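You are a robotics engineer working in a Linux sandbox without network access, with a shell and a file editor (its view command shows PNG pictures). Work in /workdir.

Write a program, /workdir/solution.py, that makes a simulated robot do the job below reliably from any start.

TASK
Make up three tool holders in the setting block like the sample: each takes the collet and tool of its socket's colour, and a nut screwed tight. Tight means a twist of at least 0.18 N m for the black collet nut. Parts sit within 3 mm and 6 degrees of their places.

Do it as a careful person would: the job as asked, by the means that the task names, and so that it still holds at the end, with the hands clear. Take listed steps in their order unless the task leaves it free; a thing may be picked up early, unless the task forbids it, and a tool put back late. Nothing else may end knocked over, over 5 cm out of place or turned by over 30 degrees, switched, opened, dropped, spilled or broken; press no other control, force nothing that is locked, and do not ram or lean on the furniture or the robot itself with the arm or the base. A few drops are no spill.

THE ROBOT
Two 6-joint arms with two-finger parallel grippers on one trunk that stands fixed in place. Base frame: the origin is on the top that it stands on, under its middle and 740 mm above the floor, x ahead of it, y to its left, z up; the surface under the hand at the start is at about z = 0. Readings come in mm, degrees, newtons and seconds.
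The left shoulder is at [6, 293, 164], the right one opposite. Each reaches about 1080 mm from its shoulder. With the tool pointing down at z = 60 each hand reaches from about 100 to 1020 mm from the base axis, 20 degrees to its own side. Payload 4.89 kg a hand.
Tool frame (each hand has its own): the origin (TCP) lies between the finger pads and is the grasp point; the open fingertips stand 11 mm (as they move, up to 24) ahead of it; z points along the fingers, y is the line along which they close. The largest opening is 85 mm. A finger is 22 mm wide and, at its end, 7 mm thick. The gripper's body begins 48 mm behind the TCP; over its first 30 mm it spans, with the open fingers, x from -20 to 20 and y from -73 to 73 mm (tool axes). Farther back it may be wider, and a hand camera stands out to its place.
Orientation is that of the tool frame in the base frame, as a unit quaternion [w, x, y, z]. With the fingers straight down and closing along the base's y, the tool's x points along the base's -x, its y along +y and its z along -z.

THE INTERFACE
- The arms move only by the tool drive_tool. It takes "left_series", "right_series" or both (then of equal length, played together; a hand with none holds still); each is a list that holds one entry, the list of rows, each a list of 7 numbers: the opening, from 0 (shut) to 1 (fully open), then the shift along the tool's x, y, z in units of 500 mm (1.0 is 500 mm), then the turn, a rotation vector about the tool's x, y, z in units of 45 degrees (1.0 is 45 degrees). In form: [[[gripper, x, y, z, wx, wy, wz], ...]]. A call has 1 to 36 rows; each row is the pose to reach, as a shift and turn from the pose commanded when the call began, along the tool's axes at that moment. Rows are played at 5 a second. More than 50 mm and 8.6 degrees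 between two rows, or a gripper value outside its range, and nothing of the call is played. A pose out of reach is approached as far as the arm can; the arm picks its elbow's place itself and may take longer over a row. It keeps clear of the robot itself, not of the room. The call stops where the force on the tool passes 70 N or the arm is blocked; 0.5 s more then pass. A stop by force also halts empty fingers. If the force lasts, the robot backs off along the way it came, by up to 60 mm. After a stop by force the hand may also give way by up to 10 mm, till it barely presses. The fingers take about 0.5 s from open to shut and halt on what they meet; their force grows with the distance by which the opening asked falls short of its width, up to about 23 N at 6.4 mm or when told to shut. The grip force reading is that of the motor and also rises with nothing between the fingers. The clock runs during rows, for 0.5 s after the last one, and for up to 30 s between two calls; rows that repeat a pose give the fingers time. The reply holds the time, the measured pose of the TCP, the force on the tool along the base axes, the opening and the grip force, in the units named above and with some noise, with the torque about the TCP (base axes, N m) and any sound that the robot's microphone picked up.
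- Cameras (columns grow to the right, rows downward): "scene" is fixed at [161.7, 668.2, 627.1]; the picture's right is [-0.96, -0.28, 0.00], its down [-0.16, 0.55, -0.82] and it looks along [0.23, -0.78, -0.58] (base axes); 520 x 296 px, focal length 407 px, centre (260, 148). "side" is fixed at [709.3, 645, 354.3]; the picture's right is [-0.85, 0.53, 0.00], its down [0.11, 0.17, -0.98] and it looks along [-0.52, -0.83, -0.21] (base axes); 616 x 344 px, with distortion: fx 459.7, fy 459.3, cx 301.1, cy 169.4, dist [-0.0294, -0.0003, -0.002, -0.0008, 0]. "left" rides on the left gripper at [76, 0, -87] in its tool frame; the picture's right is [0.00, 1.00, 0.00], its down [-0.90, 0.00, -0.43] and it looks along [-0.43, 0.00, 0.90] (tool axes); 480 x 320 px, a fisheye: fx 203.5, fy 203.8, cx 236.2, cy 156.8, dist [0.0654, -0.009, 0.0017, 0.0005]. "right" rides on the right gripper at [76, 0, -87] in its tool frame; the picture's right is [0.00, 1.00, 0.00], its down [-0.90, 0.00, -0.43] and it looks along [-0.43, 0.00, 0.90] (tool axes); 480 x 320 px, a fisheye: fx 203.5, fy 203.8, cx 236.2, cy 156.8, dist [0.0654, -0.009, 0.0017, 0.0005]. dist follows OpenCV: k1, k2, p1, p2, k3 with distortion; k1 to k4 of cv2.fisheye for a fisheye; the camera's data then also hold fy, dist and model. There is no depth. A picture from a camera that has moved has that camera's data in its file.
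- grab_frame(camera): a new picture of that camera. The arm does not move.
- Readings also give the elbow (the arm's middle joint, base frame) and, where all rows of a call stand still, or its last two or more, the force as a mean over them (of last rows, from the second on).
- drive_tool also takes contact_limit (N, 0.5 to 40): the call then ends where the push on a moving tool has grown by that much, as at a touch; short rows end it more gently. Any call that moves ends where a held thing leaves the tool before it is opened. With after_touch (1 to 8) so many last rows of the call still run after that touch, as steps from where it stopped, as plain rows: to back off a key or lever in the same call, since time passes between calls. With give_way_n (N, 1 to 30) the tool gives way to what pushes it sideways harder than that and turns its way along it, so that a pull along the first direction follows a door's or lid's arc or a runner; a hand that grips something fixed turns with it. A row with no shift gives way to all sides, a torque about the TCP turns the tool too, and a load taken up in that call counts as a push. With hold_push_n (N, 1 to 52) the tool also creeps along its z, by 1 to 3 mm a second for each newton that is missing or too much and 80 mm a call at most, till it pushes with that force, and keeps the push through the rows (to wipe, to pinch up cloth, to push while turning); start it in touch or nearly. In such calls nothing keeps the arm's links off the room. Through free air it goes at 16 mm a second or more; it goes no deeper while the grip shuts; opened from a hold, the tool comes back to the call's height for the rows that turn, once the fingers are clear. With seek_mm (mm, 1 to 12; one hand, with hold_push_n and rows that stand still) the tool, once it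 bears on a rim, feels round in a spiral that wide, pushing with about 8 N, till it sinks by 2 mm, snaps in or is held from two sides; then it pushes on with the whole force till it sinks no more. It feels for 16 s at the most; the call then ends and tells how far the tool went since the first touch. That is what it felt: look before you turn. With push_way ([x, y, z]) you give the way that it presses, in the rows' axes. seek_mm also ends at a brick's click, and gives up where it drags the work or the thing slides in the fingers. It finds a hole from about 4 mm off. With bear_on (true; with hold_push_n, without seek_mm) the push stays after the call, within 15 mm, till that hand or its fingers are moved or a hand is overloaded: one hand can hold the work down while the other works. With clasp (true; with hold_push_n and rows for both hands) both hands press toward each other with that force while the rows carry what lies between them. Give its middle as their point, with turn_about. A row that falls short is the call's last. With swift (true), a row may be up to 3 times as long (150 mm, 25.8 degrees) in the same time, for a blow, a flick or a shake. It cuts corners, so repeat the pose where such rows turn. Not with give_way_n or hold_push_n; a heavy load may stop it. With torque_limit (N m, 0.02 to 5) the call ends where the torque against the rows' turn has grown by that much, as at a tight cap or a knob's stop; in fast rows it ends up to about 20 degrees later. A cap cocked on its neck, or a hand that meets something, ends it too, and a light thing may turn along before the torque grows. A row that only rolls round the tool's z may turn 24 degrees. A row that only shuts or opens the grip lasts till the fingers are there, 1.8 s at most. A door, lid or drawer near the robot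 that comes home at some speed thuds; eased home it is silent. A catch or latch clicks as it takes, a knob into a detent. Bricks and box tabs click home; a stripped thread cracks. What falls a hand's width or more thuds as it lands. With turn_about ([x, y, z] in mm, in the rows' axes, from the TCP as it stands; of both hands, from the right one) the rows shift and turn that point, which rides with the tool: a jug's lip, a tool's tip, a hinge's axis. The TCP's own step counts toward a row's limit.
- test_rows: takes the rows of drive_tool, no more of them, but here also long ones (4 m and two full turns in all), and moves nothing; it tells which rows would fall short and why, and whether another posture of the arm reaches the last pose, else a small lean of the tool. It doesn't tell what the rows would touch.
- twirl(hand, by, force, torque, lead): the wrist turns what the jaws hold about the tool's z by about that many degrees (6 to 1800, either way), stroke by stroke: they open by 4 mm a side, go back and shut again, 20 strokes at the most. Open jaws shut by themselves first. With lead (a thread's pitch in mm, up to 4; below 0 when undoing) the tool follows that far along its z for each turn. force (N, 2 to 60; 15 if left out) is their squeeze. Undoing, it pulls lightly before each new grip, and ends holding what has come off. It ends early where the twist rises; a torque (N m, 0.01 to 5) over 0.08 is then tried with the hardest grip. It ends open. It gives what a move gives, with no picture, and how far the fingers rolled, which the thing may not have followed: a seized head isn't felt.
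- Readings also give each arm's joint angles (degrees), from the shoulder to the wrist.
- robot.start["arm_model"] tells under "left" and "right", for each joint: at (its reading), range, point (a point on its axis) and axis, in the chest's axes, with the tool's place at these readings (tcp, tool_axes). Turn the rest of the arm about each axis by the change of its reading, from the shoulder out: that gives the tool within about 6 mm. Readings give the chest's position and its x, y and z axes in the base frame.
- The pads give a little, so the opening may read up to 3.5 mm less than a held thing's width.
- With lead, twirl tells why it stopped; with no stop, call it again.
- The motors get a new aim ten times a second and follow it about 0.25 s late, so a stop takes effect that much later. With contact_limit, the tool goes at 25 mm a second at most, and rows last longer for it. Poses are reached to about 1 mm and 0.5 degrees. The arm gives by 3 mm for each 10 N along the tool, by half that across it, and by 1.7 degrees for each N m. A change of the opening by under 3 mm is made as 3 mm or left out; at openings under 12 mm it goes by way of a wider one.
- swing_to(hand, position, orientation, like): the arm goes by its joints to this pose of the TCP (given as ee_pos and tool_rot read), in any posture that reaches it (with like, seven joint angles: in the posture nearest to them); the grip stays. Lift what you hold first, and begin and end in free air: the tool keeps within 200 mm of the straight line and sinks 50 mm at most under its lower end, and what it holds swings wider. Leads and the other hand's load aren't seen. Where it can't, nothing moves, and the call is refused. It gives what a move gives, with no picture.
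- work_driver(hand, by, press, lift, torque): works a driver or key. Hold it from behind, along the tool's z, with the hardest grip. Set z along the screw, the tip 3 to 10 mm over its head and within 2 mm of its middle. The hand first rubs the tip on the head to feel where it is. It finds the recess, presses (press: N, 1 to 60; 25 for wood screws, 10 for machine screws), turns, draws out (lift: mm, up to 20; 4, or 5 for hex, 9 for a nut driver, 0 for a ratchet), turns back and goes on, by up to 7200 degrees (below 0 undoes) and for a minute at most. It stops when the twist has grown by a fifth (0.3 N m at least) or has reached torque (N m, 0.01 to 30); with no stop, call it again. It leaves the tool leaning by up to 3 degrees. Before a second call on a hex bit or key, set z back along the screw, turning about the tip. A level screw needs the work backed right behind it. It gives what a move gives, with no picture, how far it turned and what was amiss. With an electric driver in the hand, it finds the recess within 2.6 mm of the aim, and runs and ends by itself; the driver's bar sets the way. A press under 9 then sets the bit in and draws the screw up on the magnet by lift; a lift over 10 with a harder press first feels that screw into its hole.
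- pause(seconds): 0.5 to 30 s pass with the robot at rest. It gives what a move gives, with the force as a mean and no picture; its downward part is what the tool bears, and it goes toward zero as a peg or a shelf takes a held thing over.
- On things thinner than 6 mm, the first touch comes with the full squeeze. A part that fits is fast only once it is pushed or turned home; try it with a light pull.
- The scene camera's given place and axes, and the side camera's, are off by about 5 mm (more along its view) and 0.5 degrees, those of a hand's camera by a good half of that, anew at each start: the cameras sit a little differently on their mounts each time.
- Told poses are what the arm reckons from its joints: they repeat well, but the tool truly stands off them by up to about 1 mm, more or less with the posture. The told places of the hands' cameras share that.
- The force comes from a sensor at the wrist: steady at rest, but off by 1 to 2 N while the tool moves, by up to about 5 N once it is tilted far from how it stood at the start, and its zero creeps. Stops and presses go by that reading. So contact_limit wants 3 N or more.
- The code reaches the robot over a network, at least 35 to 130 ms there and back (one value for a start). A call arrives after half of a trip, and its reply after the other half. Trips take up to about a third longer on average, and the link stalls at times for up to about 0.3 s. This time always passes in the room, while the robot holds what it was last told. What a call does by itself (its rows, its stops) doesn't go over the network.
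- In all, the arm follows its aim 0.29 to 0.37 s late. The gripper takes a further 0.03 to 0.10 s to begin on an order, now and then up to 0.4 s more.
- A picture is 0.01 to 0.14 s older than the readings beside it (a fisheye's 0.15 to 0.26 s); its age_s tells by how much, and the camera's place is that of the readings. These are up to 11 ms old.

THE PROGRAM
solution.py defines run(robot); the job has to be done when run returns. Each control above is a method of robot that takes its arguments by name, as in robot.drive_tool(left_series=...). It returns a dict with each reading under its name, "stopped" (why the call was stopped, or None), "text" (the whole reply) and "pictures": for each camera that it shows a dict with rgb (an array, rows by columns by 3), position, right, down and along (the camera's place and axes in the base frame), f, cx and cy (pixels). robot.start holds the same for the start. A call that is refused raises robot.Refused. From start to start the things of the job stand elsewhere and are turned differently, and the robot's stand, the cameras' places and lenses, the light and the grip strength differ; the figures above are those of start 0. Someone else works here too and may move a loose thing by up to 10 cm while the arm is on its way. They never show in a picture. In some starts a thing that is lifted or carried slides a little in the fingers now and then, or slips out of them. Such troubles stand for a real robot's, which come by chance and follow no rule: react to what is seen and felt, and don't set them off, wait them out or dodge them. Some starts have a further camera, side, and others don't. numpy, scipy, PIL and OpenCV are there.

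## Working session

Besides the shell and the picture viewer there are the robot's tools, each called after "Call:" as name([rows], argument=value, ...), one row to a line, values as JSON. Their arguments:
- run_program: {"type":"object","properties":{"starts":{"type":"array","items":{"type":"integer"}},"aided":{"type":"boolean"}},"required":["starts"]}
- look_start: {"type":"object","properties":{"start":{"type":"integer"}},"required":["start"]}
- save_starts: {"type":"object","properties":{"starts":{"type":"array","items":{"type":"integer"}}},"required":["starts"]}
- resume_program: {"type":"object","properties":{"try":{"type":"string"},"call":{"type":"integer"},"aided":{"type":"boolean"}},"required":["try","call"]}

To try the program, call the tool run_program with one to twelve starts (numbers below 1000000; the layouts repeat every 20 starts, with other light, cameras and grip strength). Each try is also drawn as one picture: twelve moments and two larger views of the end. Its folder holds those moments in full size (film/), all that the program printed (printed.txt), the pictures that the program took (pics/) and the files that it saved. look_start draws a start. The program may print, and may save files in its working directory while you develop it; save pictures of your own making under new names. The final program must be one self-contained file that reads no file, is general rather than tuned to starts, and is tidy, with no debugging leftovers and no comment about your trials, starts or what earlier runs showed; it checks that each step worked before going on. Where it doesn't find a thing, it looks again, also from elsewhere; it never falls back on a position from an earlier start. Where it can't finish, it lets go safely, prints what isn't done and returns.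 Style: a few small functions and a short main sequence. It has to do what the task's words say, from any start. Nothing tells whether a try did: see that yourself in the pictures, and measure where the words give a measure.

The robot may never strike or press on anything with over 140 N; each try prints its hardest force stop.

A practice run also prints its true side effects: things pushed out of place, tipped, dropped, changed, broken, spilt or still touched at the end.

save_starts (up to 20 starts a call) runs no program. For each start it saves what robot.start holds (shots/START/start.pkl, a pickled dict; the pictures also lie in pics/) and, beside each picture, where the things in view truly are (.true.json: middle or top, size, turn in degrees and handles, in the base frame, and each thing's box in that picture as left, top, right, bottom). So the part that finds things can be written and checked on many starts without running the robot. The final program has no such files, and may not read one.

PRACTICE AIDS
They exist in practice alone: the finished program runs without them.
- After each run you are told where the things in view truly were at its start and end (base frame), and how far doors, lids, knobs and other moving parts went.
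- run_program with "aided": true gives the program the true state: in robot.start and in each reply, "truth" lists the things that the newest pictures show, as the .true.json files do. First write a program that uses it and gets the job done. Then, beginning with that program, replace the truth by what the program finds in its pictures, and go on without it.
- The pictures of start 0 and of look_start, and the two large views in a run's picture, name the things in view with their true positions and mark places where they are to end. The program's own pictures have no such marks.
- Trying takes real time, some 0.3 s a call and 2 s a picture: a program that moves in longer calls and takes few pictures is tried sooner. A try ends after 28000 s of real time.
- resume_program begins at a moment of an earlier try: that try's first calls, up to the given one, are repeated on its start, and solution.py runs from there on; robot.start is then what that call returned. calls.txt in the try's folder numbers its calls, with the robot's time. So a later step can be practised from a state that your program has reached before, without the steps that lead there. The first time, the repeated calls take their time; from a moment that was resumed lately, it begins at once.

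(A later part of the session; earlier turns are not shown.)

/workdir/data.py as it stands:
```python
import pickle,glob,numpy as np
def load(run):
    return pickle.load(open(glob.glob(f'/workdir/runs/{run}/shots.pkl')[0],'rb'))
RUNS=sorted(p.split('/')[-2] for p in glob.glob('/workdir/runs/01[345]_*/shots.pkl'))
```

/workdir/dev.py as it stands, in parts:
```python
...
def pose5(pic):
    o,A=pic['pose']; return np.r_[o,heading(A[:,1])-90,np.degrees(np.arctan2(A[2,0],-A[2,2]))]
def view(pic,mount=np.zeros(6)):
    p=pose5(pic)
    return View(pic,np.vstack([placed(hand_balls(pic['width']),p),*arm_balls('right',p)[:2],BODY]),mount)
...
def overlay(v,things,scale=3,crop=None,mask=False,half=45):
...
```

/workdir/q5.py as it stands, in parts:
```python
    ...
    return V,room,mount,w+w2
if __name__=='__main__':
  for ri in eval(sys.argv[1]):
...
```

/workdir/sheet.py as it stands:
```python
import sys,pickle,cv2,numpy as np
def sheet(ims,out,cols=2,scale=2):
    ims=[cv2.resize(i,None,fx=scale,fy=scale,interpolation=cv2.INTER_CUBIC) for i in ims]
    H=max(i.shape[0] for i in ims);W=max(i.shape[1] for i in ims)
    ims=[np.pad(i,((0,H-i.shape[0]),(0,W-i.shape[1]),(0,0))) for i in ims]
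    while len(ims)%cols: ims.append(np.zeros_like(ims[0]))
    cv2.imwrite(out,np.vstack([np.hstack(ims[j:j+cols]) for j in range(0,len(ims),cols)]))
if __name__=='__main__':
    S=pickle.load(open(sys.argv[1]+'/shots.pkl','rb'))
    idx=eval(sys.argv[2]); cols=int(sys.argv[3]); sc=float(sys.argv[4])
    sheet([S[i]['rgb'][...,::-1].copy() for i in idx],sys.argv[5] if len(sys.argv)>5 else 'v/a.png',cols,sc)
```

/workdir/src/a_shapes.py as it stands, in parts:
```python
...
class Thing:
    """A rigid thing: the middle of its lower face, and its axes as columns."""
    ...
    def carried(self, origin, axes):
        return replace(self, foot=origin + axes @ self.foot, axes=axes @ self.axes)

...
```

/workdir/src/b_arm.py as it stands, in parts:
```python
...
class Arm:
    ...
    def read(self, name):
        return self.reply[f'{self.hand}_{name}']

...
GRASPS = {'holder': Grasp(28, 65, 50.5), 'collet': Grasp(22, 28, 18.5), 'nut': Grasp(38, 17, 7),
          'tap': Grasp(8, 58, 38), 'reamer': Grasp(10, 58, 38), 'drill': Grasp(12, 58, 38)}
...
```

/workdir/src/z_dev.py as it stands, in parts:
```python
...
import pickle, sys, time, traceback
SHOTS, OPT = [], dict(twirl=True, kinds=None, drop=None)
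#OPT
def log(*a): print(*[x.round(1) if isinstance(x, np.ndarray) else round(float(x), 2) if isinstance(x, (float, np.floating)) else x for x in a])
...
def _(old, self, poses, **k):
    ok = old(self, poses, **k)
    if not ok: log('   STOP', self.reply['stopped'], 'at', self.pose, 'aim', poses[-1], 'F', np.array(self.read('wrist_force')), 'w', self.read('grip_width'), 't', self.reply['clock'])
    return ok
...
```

```bash
cd /workdir; python - <<'E'
s=open('src/z_dev.py').read()
s=s.replace("SHOTS, OPT =","np.set_printoptions(suppress=True, linewidth=200)\nSHOTS, OPT =").replace("log('   STOP', self.reply['stopped'],","log('   STOP', (self.reply['stopped'] or 'short').split(': ')[-1][:28],").replace("'F', np.array(self.read('wrist_force')),","'F', np.array(self.read('wrist_force')), 'M', np.array(self.read('moment')) * 100,")
open('src/z_dev.py','w').write(s)
E
grep STOP runs/016_start203/log.txt | sed 's/.*tool got//' | python -c "
import sys,re
for i,l in enumerate(sys.stdin):
    if i<9 or 17<i<27: print([round(float(x),1) for x in re.findall(r'-?\d+\.?\d*(?:e[-+]\d+)?',l)])"; head -2 runs/016_start203/log.txt | cut -c1-700; head -1 runs/016_start200/log.txt | cut -c1-500; grep -c STOP runs/016_start200/log.txt; sed -n 3,16p runs/016_start203/log.txt >/dev/null; grep -E "insert|seated" runs/016_start200/log.txt | cut -c1-120
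cat > q15.py <<'E'
exec(open('dev.py').read())
S=load('016_start203')
ims=[]
for i in (11,12,13,24,25,26):
    p=S[i]; v=view(p,p['mount']); T=[Thing(*t) for t in p['room'] if t[0] in('socket','holder')]
    if p['held']: T.append(Thing(*p['held']).carried(*p['pose']))
    print(i,[(t['centre'],t['yaw'],t['tilt']) for t in p['truth'] if t['name']=='tool holder' and np.linalg.norm(t['centre']-p['pose'][0])<120],pose5(p).round(1))
    ims.append(overlay(v,T,4,p['pose'][0]-[0,0,60],half=75))
sheet(ims,'v/a.png',3,1)
E
python q15.py
```

```text
[300.5, -200.4, 87.2, -58.8, 0.1, 300.3, -200.8, 83.1, -58.7, 0.0, -0.1, 0.2, -3.4, 28.0, 122.6]
[300.0, -200.6, 87.3, -54.4, 0.2, 299.9, -200.5, 83.1, -54.7, 0.0, -1.1, 0.5, -4.0, 28.0, 127.8]
[300.1, -200.2, 88.4, -62.7, -0.3, 300.8, -200.5, 83.1, -62.7, 0.0, -0.5, 0.4, -2.9, 28.0, 133.1]
[300.1, -200.8, 88.2, -50.9, -0.2, 300.1, -200.5, 83.1, -50.7, 0.0, -0.8, 0.4, -3.8, 28.0, 138.4]
[300.9, -200.7, 89.2, -66.5, -0.1, 300.2, -200.9, 83.1, -66.7, 0.0, -0.1, 0.1, -3.2, 28.0, 143.7]
[299.3, -200.5, 88.2, -46.9, 0.3, 300.2, -200.5, 83.1, -46.7, 0.0, 0.5, 0.3, -3.2, 28.0, 149.1]
[300.0, -200.8, 89.0, -70.4, -0.1, 299.7, -200.7, 83.1, -70.7, 0.0, 0.1, 0.5, -3.5, 28.0, 154.7]
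[300.1, -201.0, 89.1, -41.6, 0.2, 299.9, -201.0, 83.1, -41.7, 0.0, 0.3, 0.9, -2.8, 28.0, 160.4]
[300.8, -200.9, 89.0, -75.8, 0.2, 299.9, -200.6, 83.1, -75.7, 0.0, 0.5, 0.5, -2.8, 28.0, 166.2]
[301.0, -128.9, 88.4, 6.7, -0.2, 300.9, -129.0, 84.9, 6.4, -0.1, 0.8, 0.0, -3.7, 27.6, 299.9]
[301.3, -128.5, 88.6, 10.1, -0.2, 301.0, -129.0, 84.9, 10.4, -0.1, 0.6, 0.3, -2.9, 27.6, 305.0]
[300.5, -128.9, 89.4, 2.8, 0.1, 301.0, -128.4, 84.9, 2.4, -0.1, 2.2, -0.2, -3.4, 27.6, 310.1]
[301.3, -129.0, 89.1, 14.1, -0.3, 301.0, -129.2, 84.9, 14.4, -0.1, 0.5, 0.2, -2.6, 27.6, 315.4]
[301.1, -128.7, 89.7, -1.3, -0.2, 301.1, -128.9, 84.9, -1.6, -0.1, 0.9, 0.1, -2.9, 27.6, 320.8]
[300.7, -129.1, 90.5, 17.9, -0.4, 301.0, -128.7, 84.9, 18.4, -0.1, 1.9, -0.2, -3.8, 27.6, 326.2]
[300.9, -129.1, 90.4, -5.2, 0.1, 300.8, -129.1, 84.9, -5.6, -0.1, 2.0, 0.8, -3.9, 27.6, 331.8]
[301.3, -128.7, 90.4, 23.1, 0.0, 301.0, -128.7, 84.9, 23.4, -0.1, 1.7, 0.7, -3.5, 27.6, 337.6]
[300.6, -128.3, 90.8, -10.2, -0.4, 301.3, -129.0, 84.9, -10.6, -0.1, 0.8, 0.2, -3.4, 27.3, 343.5]
FIX 10 [ 1.7 -1.3 -2.7 -0.3  0.  -0.4] [ -41.3 -773.1  825.2  515.8] ['socket/red [300.4 -57.    0. ] lean 0 hd -90', 'socket/blue [ 300.4 -129.     0. ] lean 0 hd -90', 'socket/yellow [ 300.4 -201.     0. ] lean 0 hd -90', 'tab [300.3 -12.    0. ] lean 0 hd -90', 'tab [ 300.5 -246.     0. ] lean 0 hd -90', 'stand [ 279.3 -430.6   -2. ] lean 0 hd 104', 'rack [ 3.306e+02  1.407e+02 -3.000e-01] lean 0 hd 90', 'sample [ 564.3 -127.6    1.5] lean 0 hd 180', 'can [6.559e+02 3.649e+02 2.000e-01] lean 0 hd 0']
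STOCK #9 10 views, real 42 gone [] missing []
FIX 9 [ 0.5  1.   0.3  0.2  0.1 -0.2] [ -39.6 -825.6  825.8  466.9] ['socket/red [ 300.7 -108.1    0. ] lean 0 hd -90', 'socket/blue [ 300.9 -180.1    0. ] lean 0 hd -90', 'socket/yellow [ 301.  -252.1    0. ] lean 0 hd -90', 'tab [300.6 -63.1   0. ] lean 0 hd -90', 'tab [ 301.1 -297.1    0. ] lean 0 hd -90', 'stand [ 231.4 -464.3   -0.5] lean 0 hd 73', 'rack [373.5 132.9  -0.4] lean 0 hd 74', 'sample [ 570.1 -180.2   -2.1] lean 0 hd -180', 'can [659.8 318.8  -1.9] lean 0 hd 0']
12
   insert #11 [ 3.013e+02 -2.522e+02  1.466e+02 -2.060e+01  2.000e-01] slide 0
   seated #12 True dz 0.18 match 0.54
   insert #15 [ 3.008e+02 -1.802e+02  1.468e+02  6.530e+01 -1.000e-01] slide 0
   seated #16 True dz -1.14 match 0.34
   insert #24 [ 3.007e+02 -1.083e+02  1.461e+02 -1.040e+02 -3.000e-01] slide 0
   seated #25 True dz 0.93 match 0.37
   insert #28 [ 304.4 -248.8  148.1 -135.   -14.9] slide 0
   seated #29 True dz -0.89 match 0.52
   insert #32 [ 301.2 -179.8  147.3 -135.    -0. ] slide 1
   seated #33 True dz 0.98 match 0.46
   insert #36 [ 302.1 -103.2  148.6 -105.   -14.8] slide 0
   seated #37 True dz 0.75 match 0.39
   insert #40 [ 302.  -250.5  189.8 -120.   -14.9] slide 0
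   seated #41 True dz 0.75 match 0.68
   insert #44 [ 3.014e+02 -2.514e+02  1.938e+02 -1.200e+02  3.000e-01] slide 0
   seated #45 True dz -2.35 match 0.37
   insert #49 [ 301.4 -179.2  190.5 -120.   -15.4] slide 0
   seated #50 True dz 1.88 match 0.38
   insert #54 [ 300.9 -180.1  194.4 -135.     0. ] slide 2
   seated #55 True dz -0.66 match 0.54
   insert #59 [ 301.  -107.8  190.  -120.   -15.1] slide 0
   seated #60 True dz -0.05 match 0.24
   insert #63 [ 300.2 -109.1  193.4 -120.    -0. ] slide 1
   seated #64 True dz 0.34 match 0.43
11 [([410.0, -146.0, 37.0], -122.0, 0)] [ 411.2 -144.9  129.1  -89.8    0. ]
12 [([301.0, -202.0, 108.0], -91.0, 0)] [ 3.003e+02 -2.010e+02  1.455e+02 -5.880e+01 -1.000e-01]
13 [([301.0, -202.0, 52.0], -108.0, 1)] [ 2.997e+02 -2.005e+02  1.642e+02 -7.580e+01 -1.000e-01]
24 [([442.0, 190.0, 37.0], 129.0, 0)] [ 4.422e+02  1.910e+02  1.311e+02  4.470e+01 -1.000e-01]
25 [([298.0, -129.0, 108.0], 91.0, 0)] [ 2.998e+02 -1.289e+02  1.473e+02  6.700e+00 -1.000e-01]
26 [([299.0, -130.0, 52.0], 64.0, 1)] [ 2.999e+02 -1.291e+02  1.659e+02 -1.020e+01 -2.000e-01]
```

View /workdir/v/a.png

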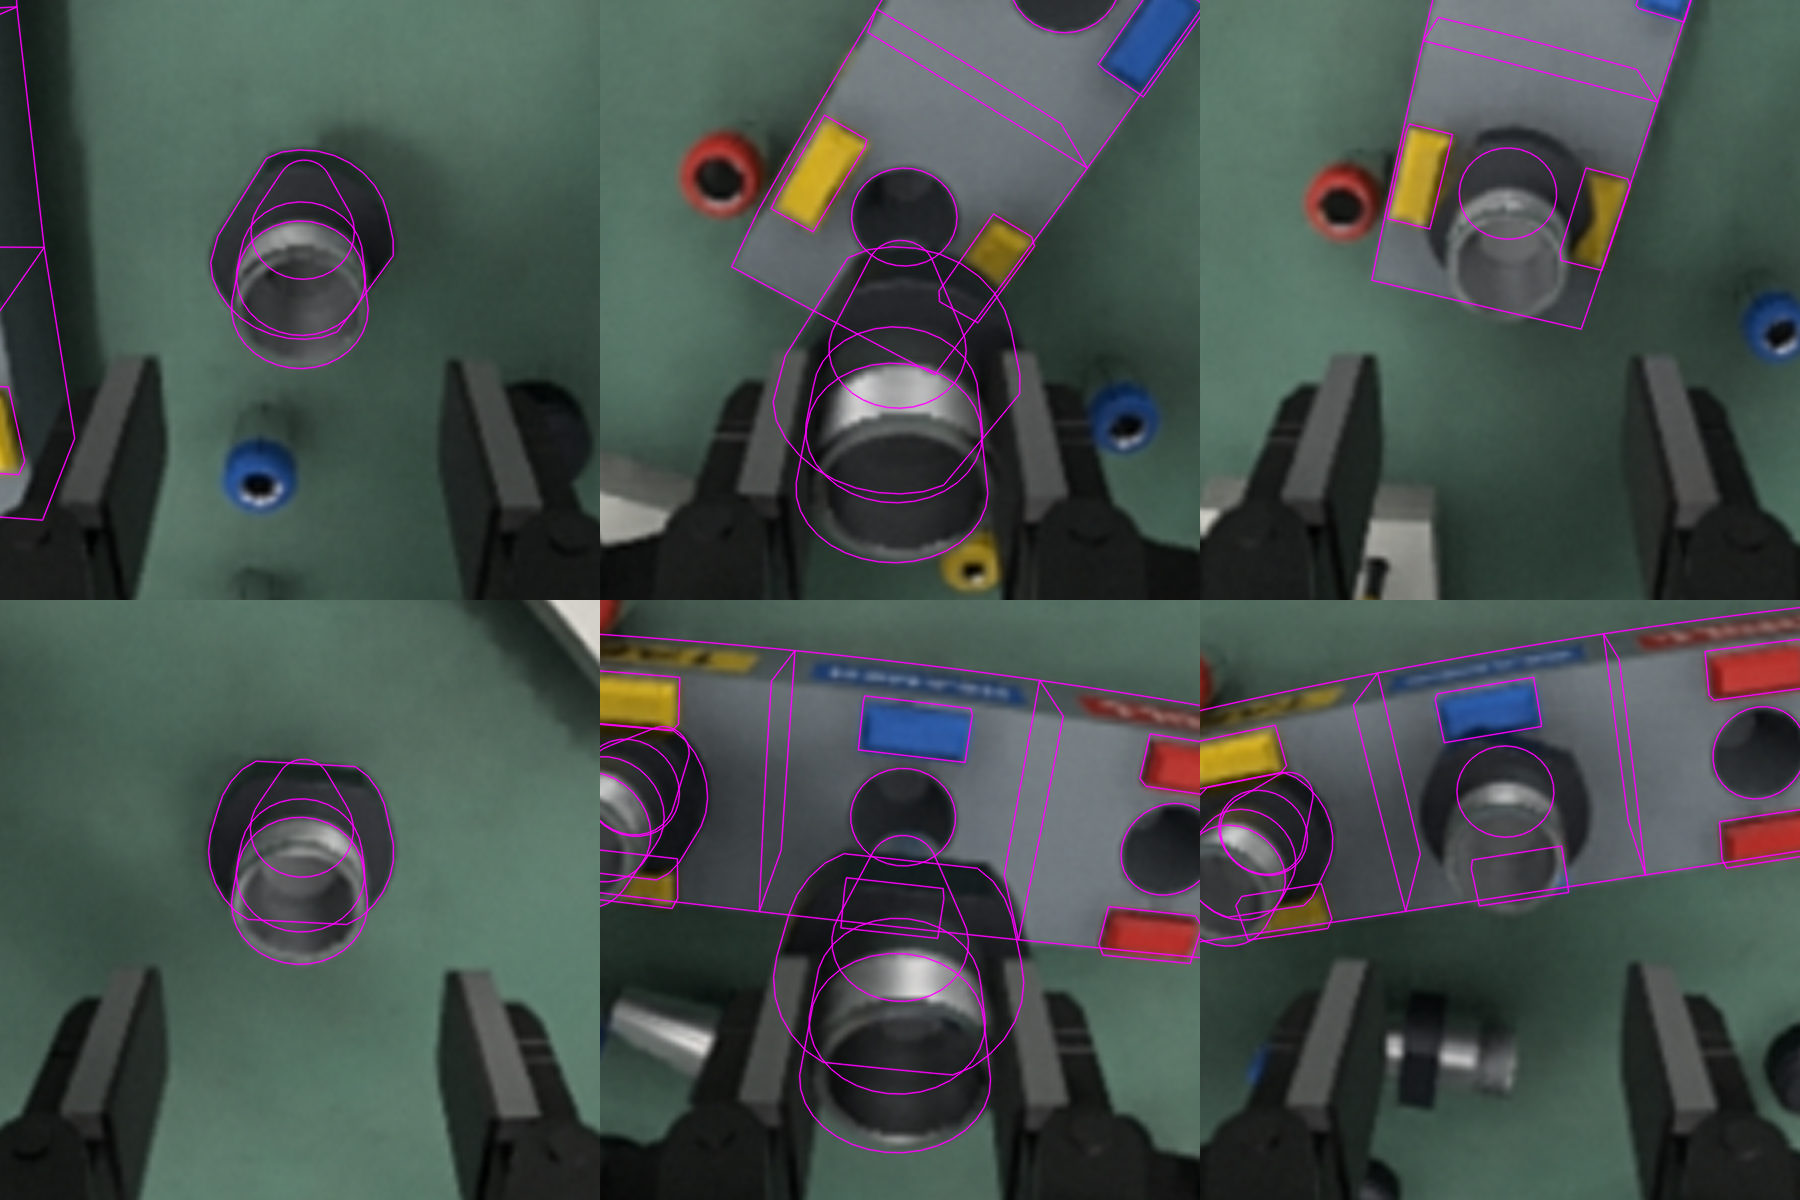

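```bash
cd /workdir; cat > show.py <<'E'
exec(open('dev.py').read())
def show(run,idx,scale=1.3,cols=3,half=None,out='v/a.png',kinds=None,mask=False):
    S=load(run); ims=[]
    for i in idx:
        p=S[i]; v=view(p,p['mount']); T=[Thing(*t) for t in S[min(i+1,len(S)-1)]['room'] if t[0] in (kinds or GRASPS)]
        if p['held']: T.append(Thing(*p['held']).carried(*p['pose']))
        print(i,p['tag'],pose5(p).round(1),'w',p['width'],[(t['name'][-6:],t['centre'],t['yaw'],t['tilt']) for t in p['truth'] or [] if np.linalg.norm(t['centre']-p['pose'][0])<130 and (t['tilt'] or np.linalg.norm(t['centre']-p['pose'][0])<60)])
        im=overlay(v,T,scale,p['pose'][0]+p['pose'][1][:,2]*40 if half else None,mask,half); cv2.putText(im,str(i),(5,20),0,.7,(0,255,255),2); ims.append(im)
    sheet(ims,out,cols,1)
if __name__=='__main__': eval('show(%s)'%sys.argv[1])
E
python show.py "'016_start203',[17,18,34,35,39,40,44,45,46],mask=True"
```

```text
17 look_from [ 257.3 -193.8  161.7   25.8   -0. ] w 84.7 [('holder', [301.0, -202.0, 52.0], -108.0, 1)]
18 look_from [ 293.9 -127.4  161.6  -84.2   -0.3] w 84.7 []
34 pick [ 421.3 -114.9   83.    73.3   40.8] w 45.8 [('holder', [299.0, -130.0, 52.0], 64.0, 1), ('holder', [400.0, -183.0, 18.0], -18.0, 90)]
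35 look_from [ 4.387e+02 -1.873e+02  1.618e+02 -2.325e+02  1.000e-01] w 85.0 []
39 pick [ 394.7 -103.7   87.4   78.8   35.1] w 46.5 [('holder', [299.0, -130.0, 52.0], 64.0, 1), ('holder', [382.0, -168.0, 21.0], -37.0, 67)]
40 look_from [ 3.457e+02 -1.518e+02  1.617e+02  2.070e+01 -2.000e-01] w 85.0 [('holder', [299.0, -130.0, 52.0], 64.0, 1)]
44 pick [435.3 -61.1  91.3  80.   28.6] w 46.5 [('holder', [424.0, -118.0, 18.0], 169.0, 90)]
45 look_from [ 4.617e+02 -1.225e+02  1.619e+02 -2.279e+02  3.000e-01] w 85.0 []
46 look_from [ 3.877e+02 -1.057e+02  1.616e+02  2.200e+01 -1.000e-01] w 85.0 []
```

View /workdir/v/a.png

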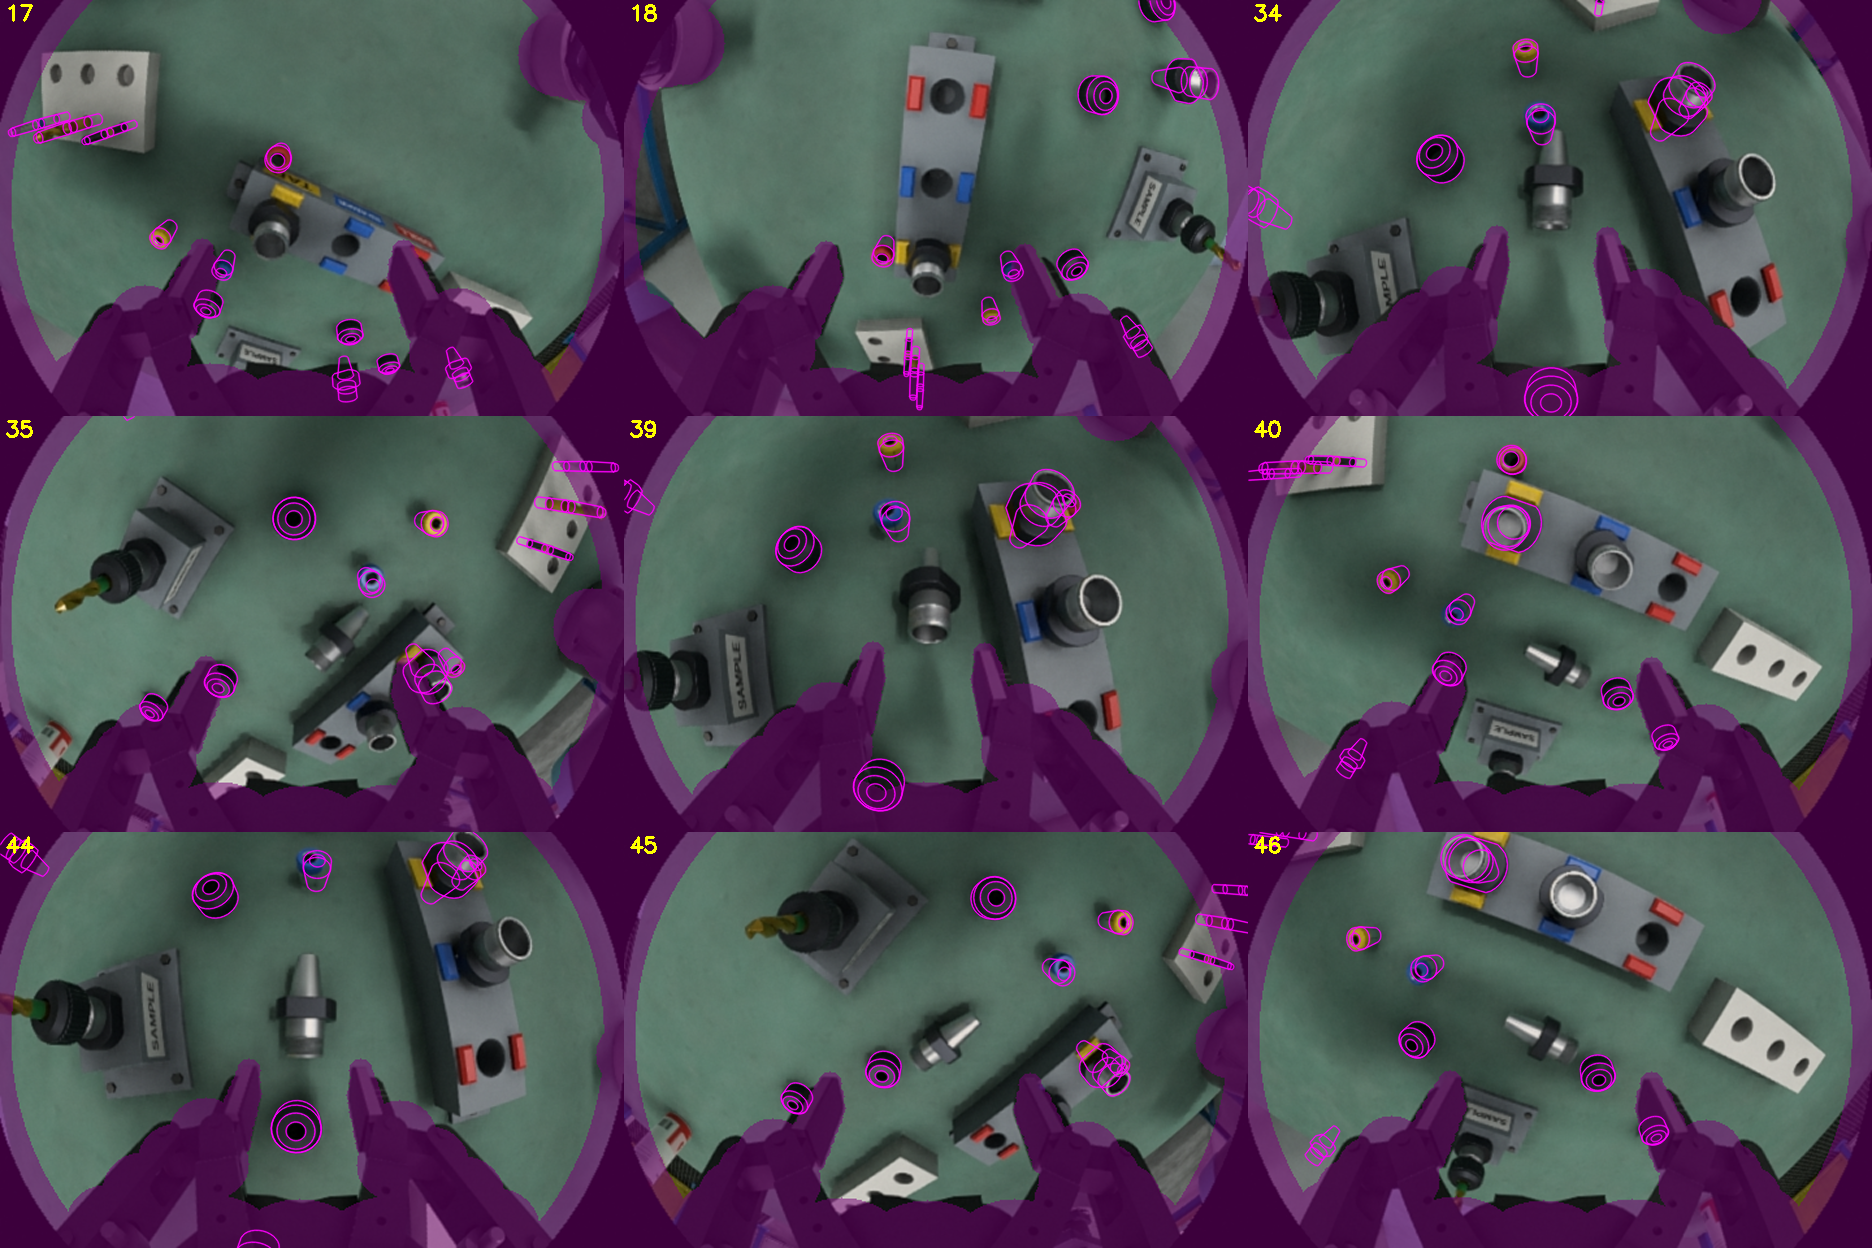

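```bash
cd /workdir; ls; wc -l src/*; cat build.sh; cat src/a_shapes.py
```

```text
__pycache__
arm0.py
build.sh
cam0.py
data.py
dev.py
e1.py
e2.py
e3.py
e4.py
e5.py
e6.py
e7.py
fit0.py
lib0.py
m5.npy
mock.py
mounts.npy
pics
q1.py
q10.py
q11.py
q12.py
q13.py
q14.py
q15.py
q2.py
q3.py
q4.py
q5.py
q6.py
q7.py
q8.py
q9.py
runs
sheet.py
shots
show.py
solution.py
src
start0
t1.py
t2.py
t3.py
t4.py
t_arm.py
t_plan.py
truth.py
v
  260 src/a_shapes.py
  177 src/b_arm.py
  177 src/c_sight.py
  116 src/d_find.py
   51 src/dev_eye0.py
  156 src/dev_job0.py
  279 src/e_job.py
   73 src/z_dev.py
 1289 total
#!/bin/bash
# ./build.sh final | ./build.sh "OPT.update(...)"
cd /workdir/src
if [ "$1" = final ]; then cat a_shapes.py b_arm.py c_sight.py d_find.py e_job.py > ../solution.py
else cat a_shapes.py b_arm.py c_sight.py d_find.py e_job.py > ../solution.py; python -c "
import sys; open('../solution.py','a').write(open('z_dev.py').read().replace('#OPT',sys.argv[1]))" "$1"; fi
python -m py_compile ../solution.py && wc -l ../solution.py
"""Makes up three tool holders in the setting block: holder, collet, tool, nut, tightened.

The right arm does the work and sees through its hand camera; the left arm is parked.
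Lengths are in mm, angles in degrees. A hand pose is (x, y, z, yaw, tilt), where the
tilt is about the line along which the fingers close.
"""
import heapq
import itertools
from collections import Counter, namedtuple
from dataclasses import dataclass, field, replace
from functools import partial

import cv2
import numpy as np
from scipy.optimize import least_squares, minimize
from scipy.spatial.transform import Rotation

UP = np.array([0.0, 0.0, 1.0])
COLOURS = ('yellow', 'blue', 'red')


class Trouble(Exception):
    """A step did not go as planned."""


# ---------------------------------------------------------------- shapes

Piece = namedtuple('Piece', 'paint centre half radius corners')


def rod(paint, z0, z1, r0, r1=None, limits=(np.inf, np.inf), at=(0, 0)):
    """A cylinder or cone along z, cut off flat at the limits in x and y."""
    ring = np.c_[np.cos(np.arange(32) * np.pi / 16), np.sin(np.arange(32) * np.pi / 16)]
    corners = np.vstack([np.c_[np.clip(r * ring, np.negative(limits), limits) + at, np.full(32, z)]
                         for z, r in ((z0, r0), (z1, r1 or r0))])
    return Piece(paint, np.array([*at, (z0 + z1) / 2]), np.ptp(corners, axis=0) / 2, max(r0, r1 or r0), corners)


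def box(paint, z0, z1, half_x, half_y, at=(0, 0)):
    return rod(paint, z0, z1, 1.15 * np.hypot(half_x, half_y), limits=(half_x, half_y), at=at)


def tool_shape(paint, tip, radius, length):
    return [rod('own', 39.5, 48, radius), rod(paint, 0, 17, radius), rod(paint, 17, 39.5, radius),
            rod(paint, 48, length - 5, radius, 0.8 * radius), rod(tip, length - 5, length - 1, 0.8 * radius, 0.6 * radius)]


# The first piece of each shape is the one by which it is spotted.
SOCKET_PITCH = 72
SHAPES = {
    'holder': [rod('dark', 34, 49, 21.3, limits=(22, 17.3)), rod('chrome', 0, 34, 7.5, 12.7), rod('dark', 49, 59.5, 14),
               rod('steel', 59.5, 73.5, 13.8)],
    'collet': [rod('own', 23.5, 32, 11), rod('chrome', 0, 23.5, 8, 11), rod(None, 32, 33, 6)],
    'nut': [rod('dark', 1, 18, 18.2), rod('dark', 18, 22.8, 18.2, 13.5), rod('steel', 22.8, 22.9, 13.5),
            rod('dark', 22.9, 23, 7)],
    'tap': tool_shape('dark', 'dark', 4, 76),
    'reamer': tool_shape('chrome', 'steel', 5, 82),
    'drill': tool_shape('yellow', 'yellow', 6, 88),
    'socket': [box('own', 41, 47, 13, 6, at=(0, 24.75)), box('own', 41, 47, 13, 6, at=(0, -24.75)),
               box('grey', 0, 41, 36, 32), rod('dark', 41, 41.1, 13.5)],
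    'tab': [box('grey', 0, 8, 9, 20), rod('dark', 8, 12, 6)],
    'rack': [box('white', 39, 40, 100, 32), box('grey', 0, 39, 100, 32)],
    'stand': [box('white', 21, 22, 75, 48), box('grey', 0, 21, 75, 48)],
    'sample': [box('grey', 0, 8, 45, 56, at=(-9, 0)), box('grey', 8, 46, 31, 32), rod('dark', 46, 102, 20), rod('yellow', 102, 150, 5)],
    'can': [rod('red', 132, 178, 31), rod('white', 25, 132, 33), rod('red', 0, 25, 33)],
}
TOOLS = {'yellow': 'tap', 'blue': 'reamer', 'red': 'drill'}
ROUND = ('collet', 'nut', 'can', *TOOLS.values())


def turn(axis, degrees):
    c, s = np.cos(np.radians(degrees)), np.sin(np.radians(degrees))
    return np.array({'y': [[c, 0, s], [0, 1, 0], [-s, 0, c]], 'z': [[c, -s, 0], [s, c, 0], [0, 0, 1]]}[axis])


def heading(vector):
    return np.degrees(np.arctan2(vector[1], vector[0]))


def wrapped(degrees, period=360):
    return (degrees + period / 2) % period - period / 2


@dataclass(eq=False)
class Thing:
    """A rigid thing: the middle of its lower face, and its axes as columns."""
    kind: str
    foot: np.ndarray
    axes: np.ndarray = field(default_factory=lambda: np.eye(3))
    colour: str = None

    def paint(self, piece):
        """Upright chrome only mirrors what lies round it, so it has no paint."""
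        return {'own': self.colour, 'chrome': 'steel' if self.lying else None}.get(piece.paint, piece.paint)

    def at(self, *local):
        return self.foot + self.axes @ local

    def carried(self, origin, axes):
        return replace(self, foot=origin + axes @ self.foot, axes=axes @ self.axes)

    def seen_from(self, origin, axes):
        return replace(self, foot=axes.T @ (self.foot - origin), axes=axes.T @ self.axes)

    def shifted(self, by):
        """Shifted by the first three numbers and turned about its middle by the last three."""
        turned = cv2.Rodrigues(np.radians(by[3:]))[0]
        return replace(self, foot=self.middle + by[:3] + turned @ (self.foot - self.middle), axes=turned @ self.axes)

    @property
    def name(self):
        return self.kind, self.colour

    @property
    def radius(self):
        return max(np.linalg.norm(p.corners - [0, 0, self.length / 2], axis=1).max() for p in SHAPES[self.kind])

    @property
    def length(self):
        return max(p.centre[2] + p.half[2] for p in SHAPES[self.kind])

    @property
    def middle(self):
        return self.at(0, 0, self.length / 2)

    @property
    def lean(self):
        return np.degrees(np.arccos(np.clip(self.axes[2, 2], -1, 1)))

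    @property
    def lying(self):
        return abs(self.axes[2, 2]) < 0.9

    @property
    def mark(self):
        return self.at(*SHAPES[self.kind][0].centre)

    def balls(self):
        return np.array([(*self.at(0, 0, p.centre[2] + t * p.half[2]), min(p.half[:2]))
                         for p in SHAPES[self.kind] for t in (-0.6, 0, 0.6)])

    def hides(self, piece, point, eye):
        """Whether the piece may stand between the point and the eye."""
        point, eye = (np.array([point, eye]) - self.foot) @ self.axes - piece.centre
        nearest = np.clip(point, -piece.half, piece.half)
        return (nearest - point) @ (eye - nearest) > 0

    def gap(self, balls):
        local = (balls[:, :3] - self.foot) @ self.axes
        gaps = []
        for piece in SHAPES[self.kind]:
            d = np.abs(local - piece.centre)
            out = np.maximum(d - piece.half, 0)
            across = np.maximum(np.hypot(out[:, 0], out[:, 1]), np.hypot(d[:, 0], d[:, 1]) - piece.radius)
            gaps.append((np.hypot(across, out[:, 2]) - balls[:, 3]).min())
        return min(gaps)


# ---------------------------------------------------------------- the robot's body

SHOULDERS = {'right': np.array([60.0, -420, 164]), 'left': np.array([60.0, 420, 164])}
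UPPER_ARM, FOREARM, WRIST_OFFSET, HAND_LENGTH = 425, 392, 134, 242


def chain(a, b, radius, count):
    t = np.arange(count)[:, None] / (count - 1)
    return np.append(a, radius) * (1 - t) + np.append(b, radius) * t


MAST = np.vstack([chain((0, 0, 0), (0, 0, 30), 55, 2), chain((-85, 0, 100), (65, 0, 100), 30, 5),
                  chain((10, 0, 110), (-230, 0, 900), 32, 20)])


def frame(pose):
    return np.array(pose[:3], float), turn('z', pose[3]) @ np.diag([-1.0, 1, -1]) @ turn('y', pose[4])


def backed(pose, distance):
    origin, axes = frame(pose)
    return np.r_[origin - distance * axes[:, 2], pose[3:]]


def raised(pose, height):
    return pose + np.array([0, 0, height, 0, 0])


def fingertip(width):
    return 24.5 - 13.5 * (width / 85) ** 2.6


def hand_balls(width):
    """Balls that fill the hand, in the tool frame."""
    tip, balls = fingertip(width), []
    for side in (-1, 1):
        y = side * (width / 2 + 4)
        balls += [chain((x, y, tip - 3.5), (x, y, tip - 36), 4.2, 6) for x in (-7.5, 0, 7.5)]
        balls += [chain((x, y + side * 7, tip - 48), (x, side * (46 + 0.18 * width), -66), 12, 4) for x in (-8, 8)]
    return np.vstack(balls + [chain((0, -45, -70), (0, 45, -70), 22, 5), chain((0, 0, -105), (0, 0, -225), 41, 5),
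                              [(76, 0, -90, 22), (50, 0, -112, 12), (-45, 0, -100, 24)]])


def placed(balls, pose):
    origin, axes = frame(pose)
    return np.c_[origin + balls[:, :3] @ axes.T, balls[:, 3]]


def wrist_polar(hand, pose):
    """Radius and bearing of the wrist about the arm's base, and the bearing of the arm's plane."""
    offset = backed(pose, HAND_LENGTH)[:3] - SHOULDERS[hand]
    radius, side = np.hypot(*offset[:2]), 1 if hand == 'right' else -1
    return radius, heading(offset), heading(offset) - side * np.degrees(np.arcsin(min(1, WRIST_OFFSET / radius)))


def arm_balls(hand, pose):
    """Balls that fill the arm's inner and outer links, and how far the joints are from their ends."""
    radius, _, plane = wrist_polar(hand, pose)
    shoulder, wrist, side = SHOULDERS[hand], backed(pose, HAND_LENGTH)[:3], 1 if hand == 'right' else -1
    out, inward = (turn('z', plane) * [1, side, 1]).T[:2]
    link = np.cross(frame(pose)[1][:, 2], inward) * side
    link /= np.linalg.norm(link)
    end = wrist - 100 * link - 127 * inward
    ahead, above = (end - shoulder) @ out, (end - shoulder)[2]
    span = np.hypot(ahead, above)
    rise = np.arctan2(above, ahead) + np.arccos(min(1, (UPPER_ARM ** 2 + span ** 2 - FOREARM ** 2) / (2 * UPPER_ARM * span)))
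    elbow = shoulder + UPPER_ARM * (np.cos(rise) * out + np.sin(rise) * UP)
    inner = [chain(shoulder - 160 * UP, shoulder + 20 * UP, 70, 4), chain(shoulder + 60 * inward, shoulder + 150 * inward, 62, 3),
             chain(shoulder + 138 * inward, elbow + 138 * inward, 50, 8), chain(elbow + 30 * inward, elbow + 150 * inward, 58, 3)]
    outer = [chain(elbow + 7 * inward, end, 40, 9), chain(end - 15 * inward, end + 120 * inward, 42, 4),
             chain(wrist - 110 * link, wrist, 42, 4)]
    return np.vstack(inner), np.vstack(outer), min(radius - 200, span - 170, 795 - span, 160 - abs(wrapped(pose[3] - plane)))


def ball_gap(a, b):
    return (np.linalg.norm(a[:, None, :3] - b[:, :3], axis=2) - a[:, None, 3] - b[:, 3]).min()


def sweep(hand, start, goal, bulge=0):
    """Poses from start to goal round the arm's base, so that the wrist never winds past its stop."""
    def polar(pose):
        radius, bearing, plane = wrist_polar(hand, pose)
        return np.array([radius, bearing, pose[2], plane - bearing + wrapped(pose[3] - plane), pose[4]])

    poses = []
    for t in np.linspace(0, 1, 12):
        radius, bearing, z, yaw, tilt = polar(start) * (1 - t) + polar(goal) * t
        wrist = SHOULDERS[hand] + (radius + bulge * np.sin(np.pi * t)) * turn('z', bearing)[:, 0]
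        x, y = backed(np.r_[wrist, bearing + yaw, tilt], -HAND_LENGTH)[:2]
        poses.append(np.array([x, y, z, bearing + yaw, tilt]))
    return poses


def spaced(poses, step):
    """The way through the poses, in even steps of at most this length and 8 degrees."""
    way = np.array(poses)
    way[:, 3] = np.unwrap(way[:, 3], period=360)
    legs = np.diff(way, axis=0)
    steps = np.maximum(np.linalg.norm(legs[:, :3], axis=1) / step, np.hypot(legs[:, 3], legs[:, 4]) / 8)
    marks = np.r_[0, np.cumsum(steps + 1e-6)]
    stops = np.linspace(0, marks[-1], int(np.ceil(marks[-1])) + 1)[1:]
    return list(np.array([np.interp(stops, marks, column) for column in way.T]).T)
```

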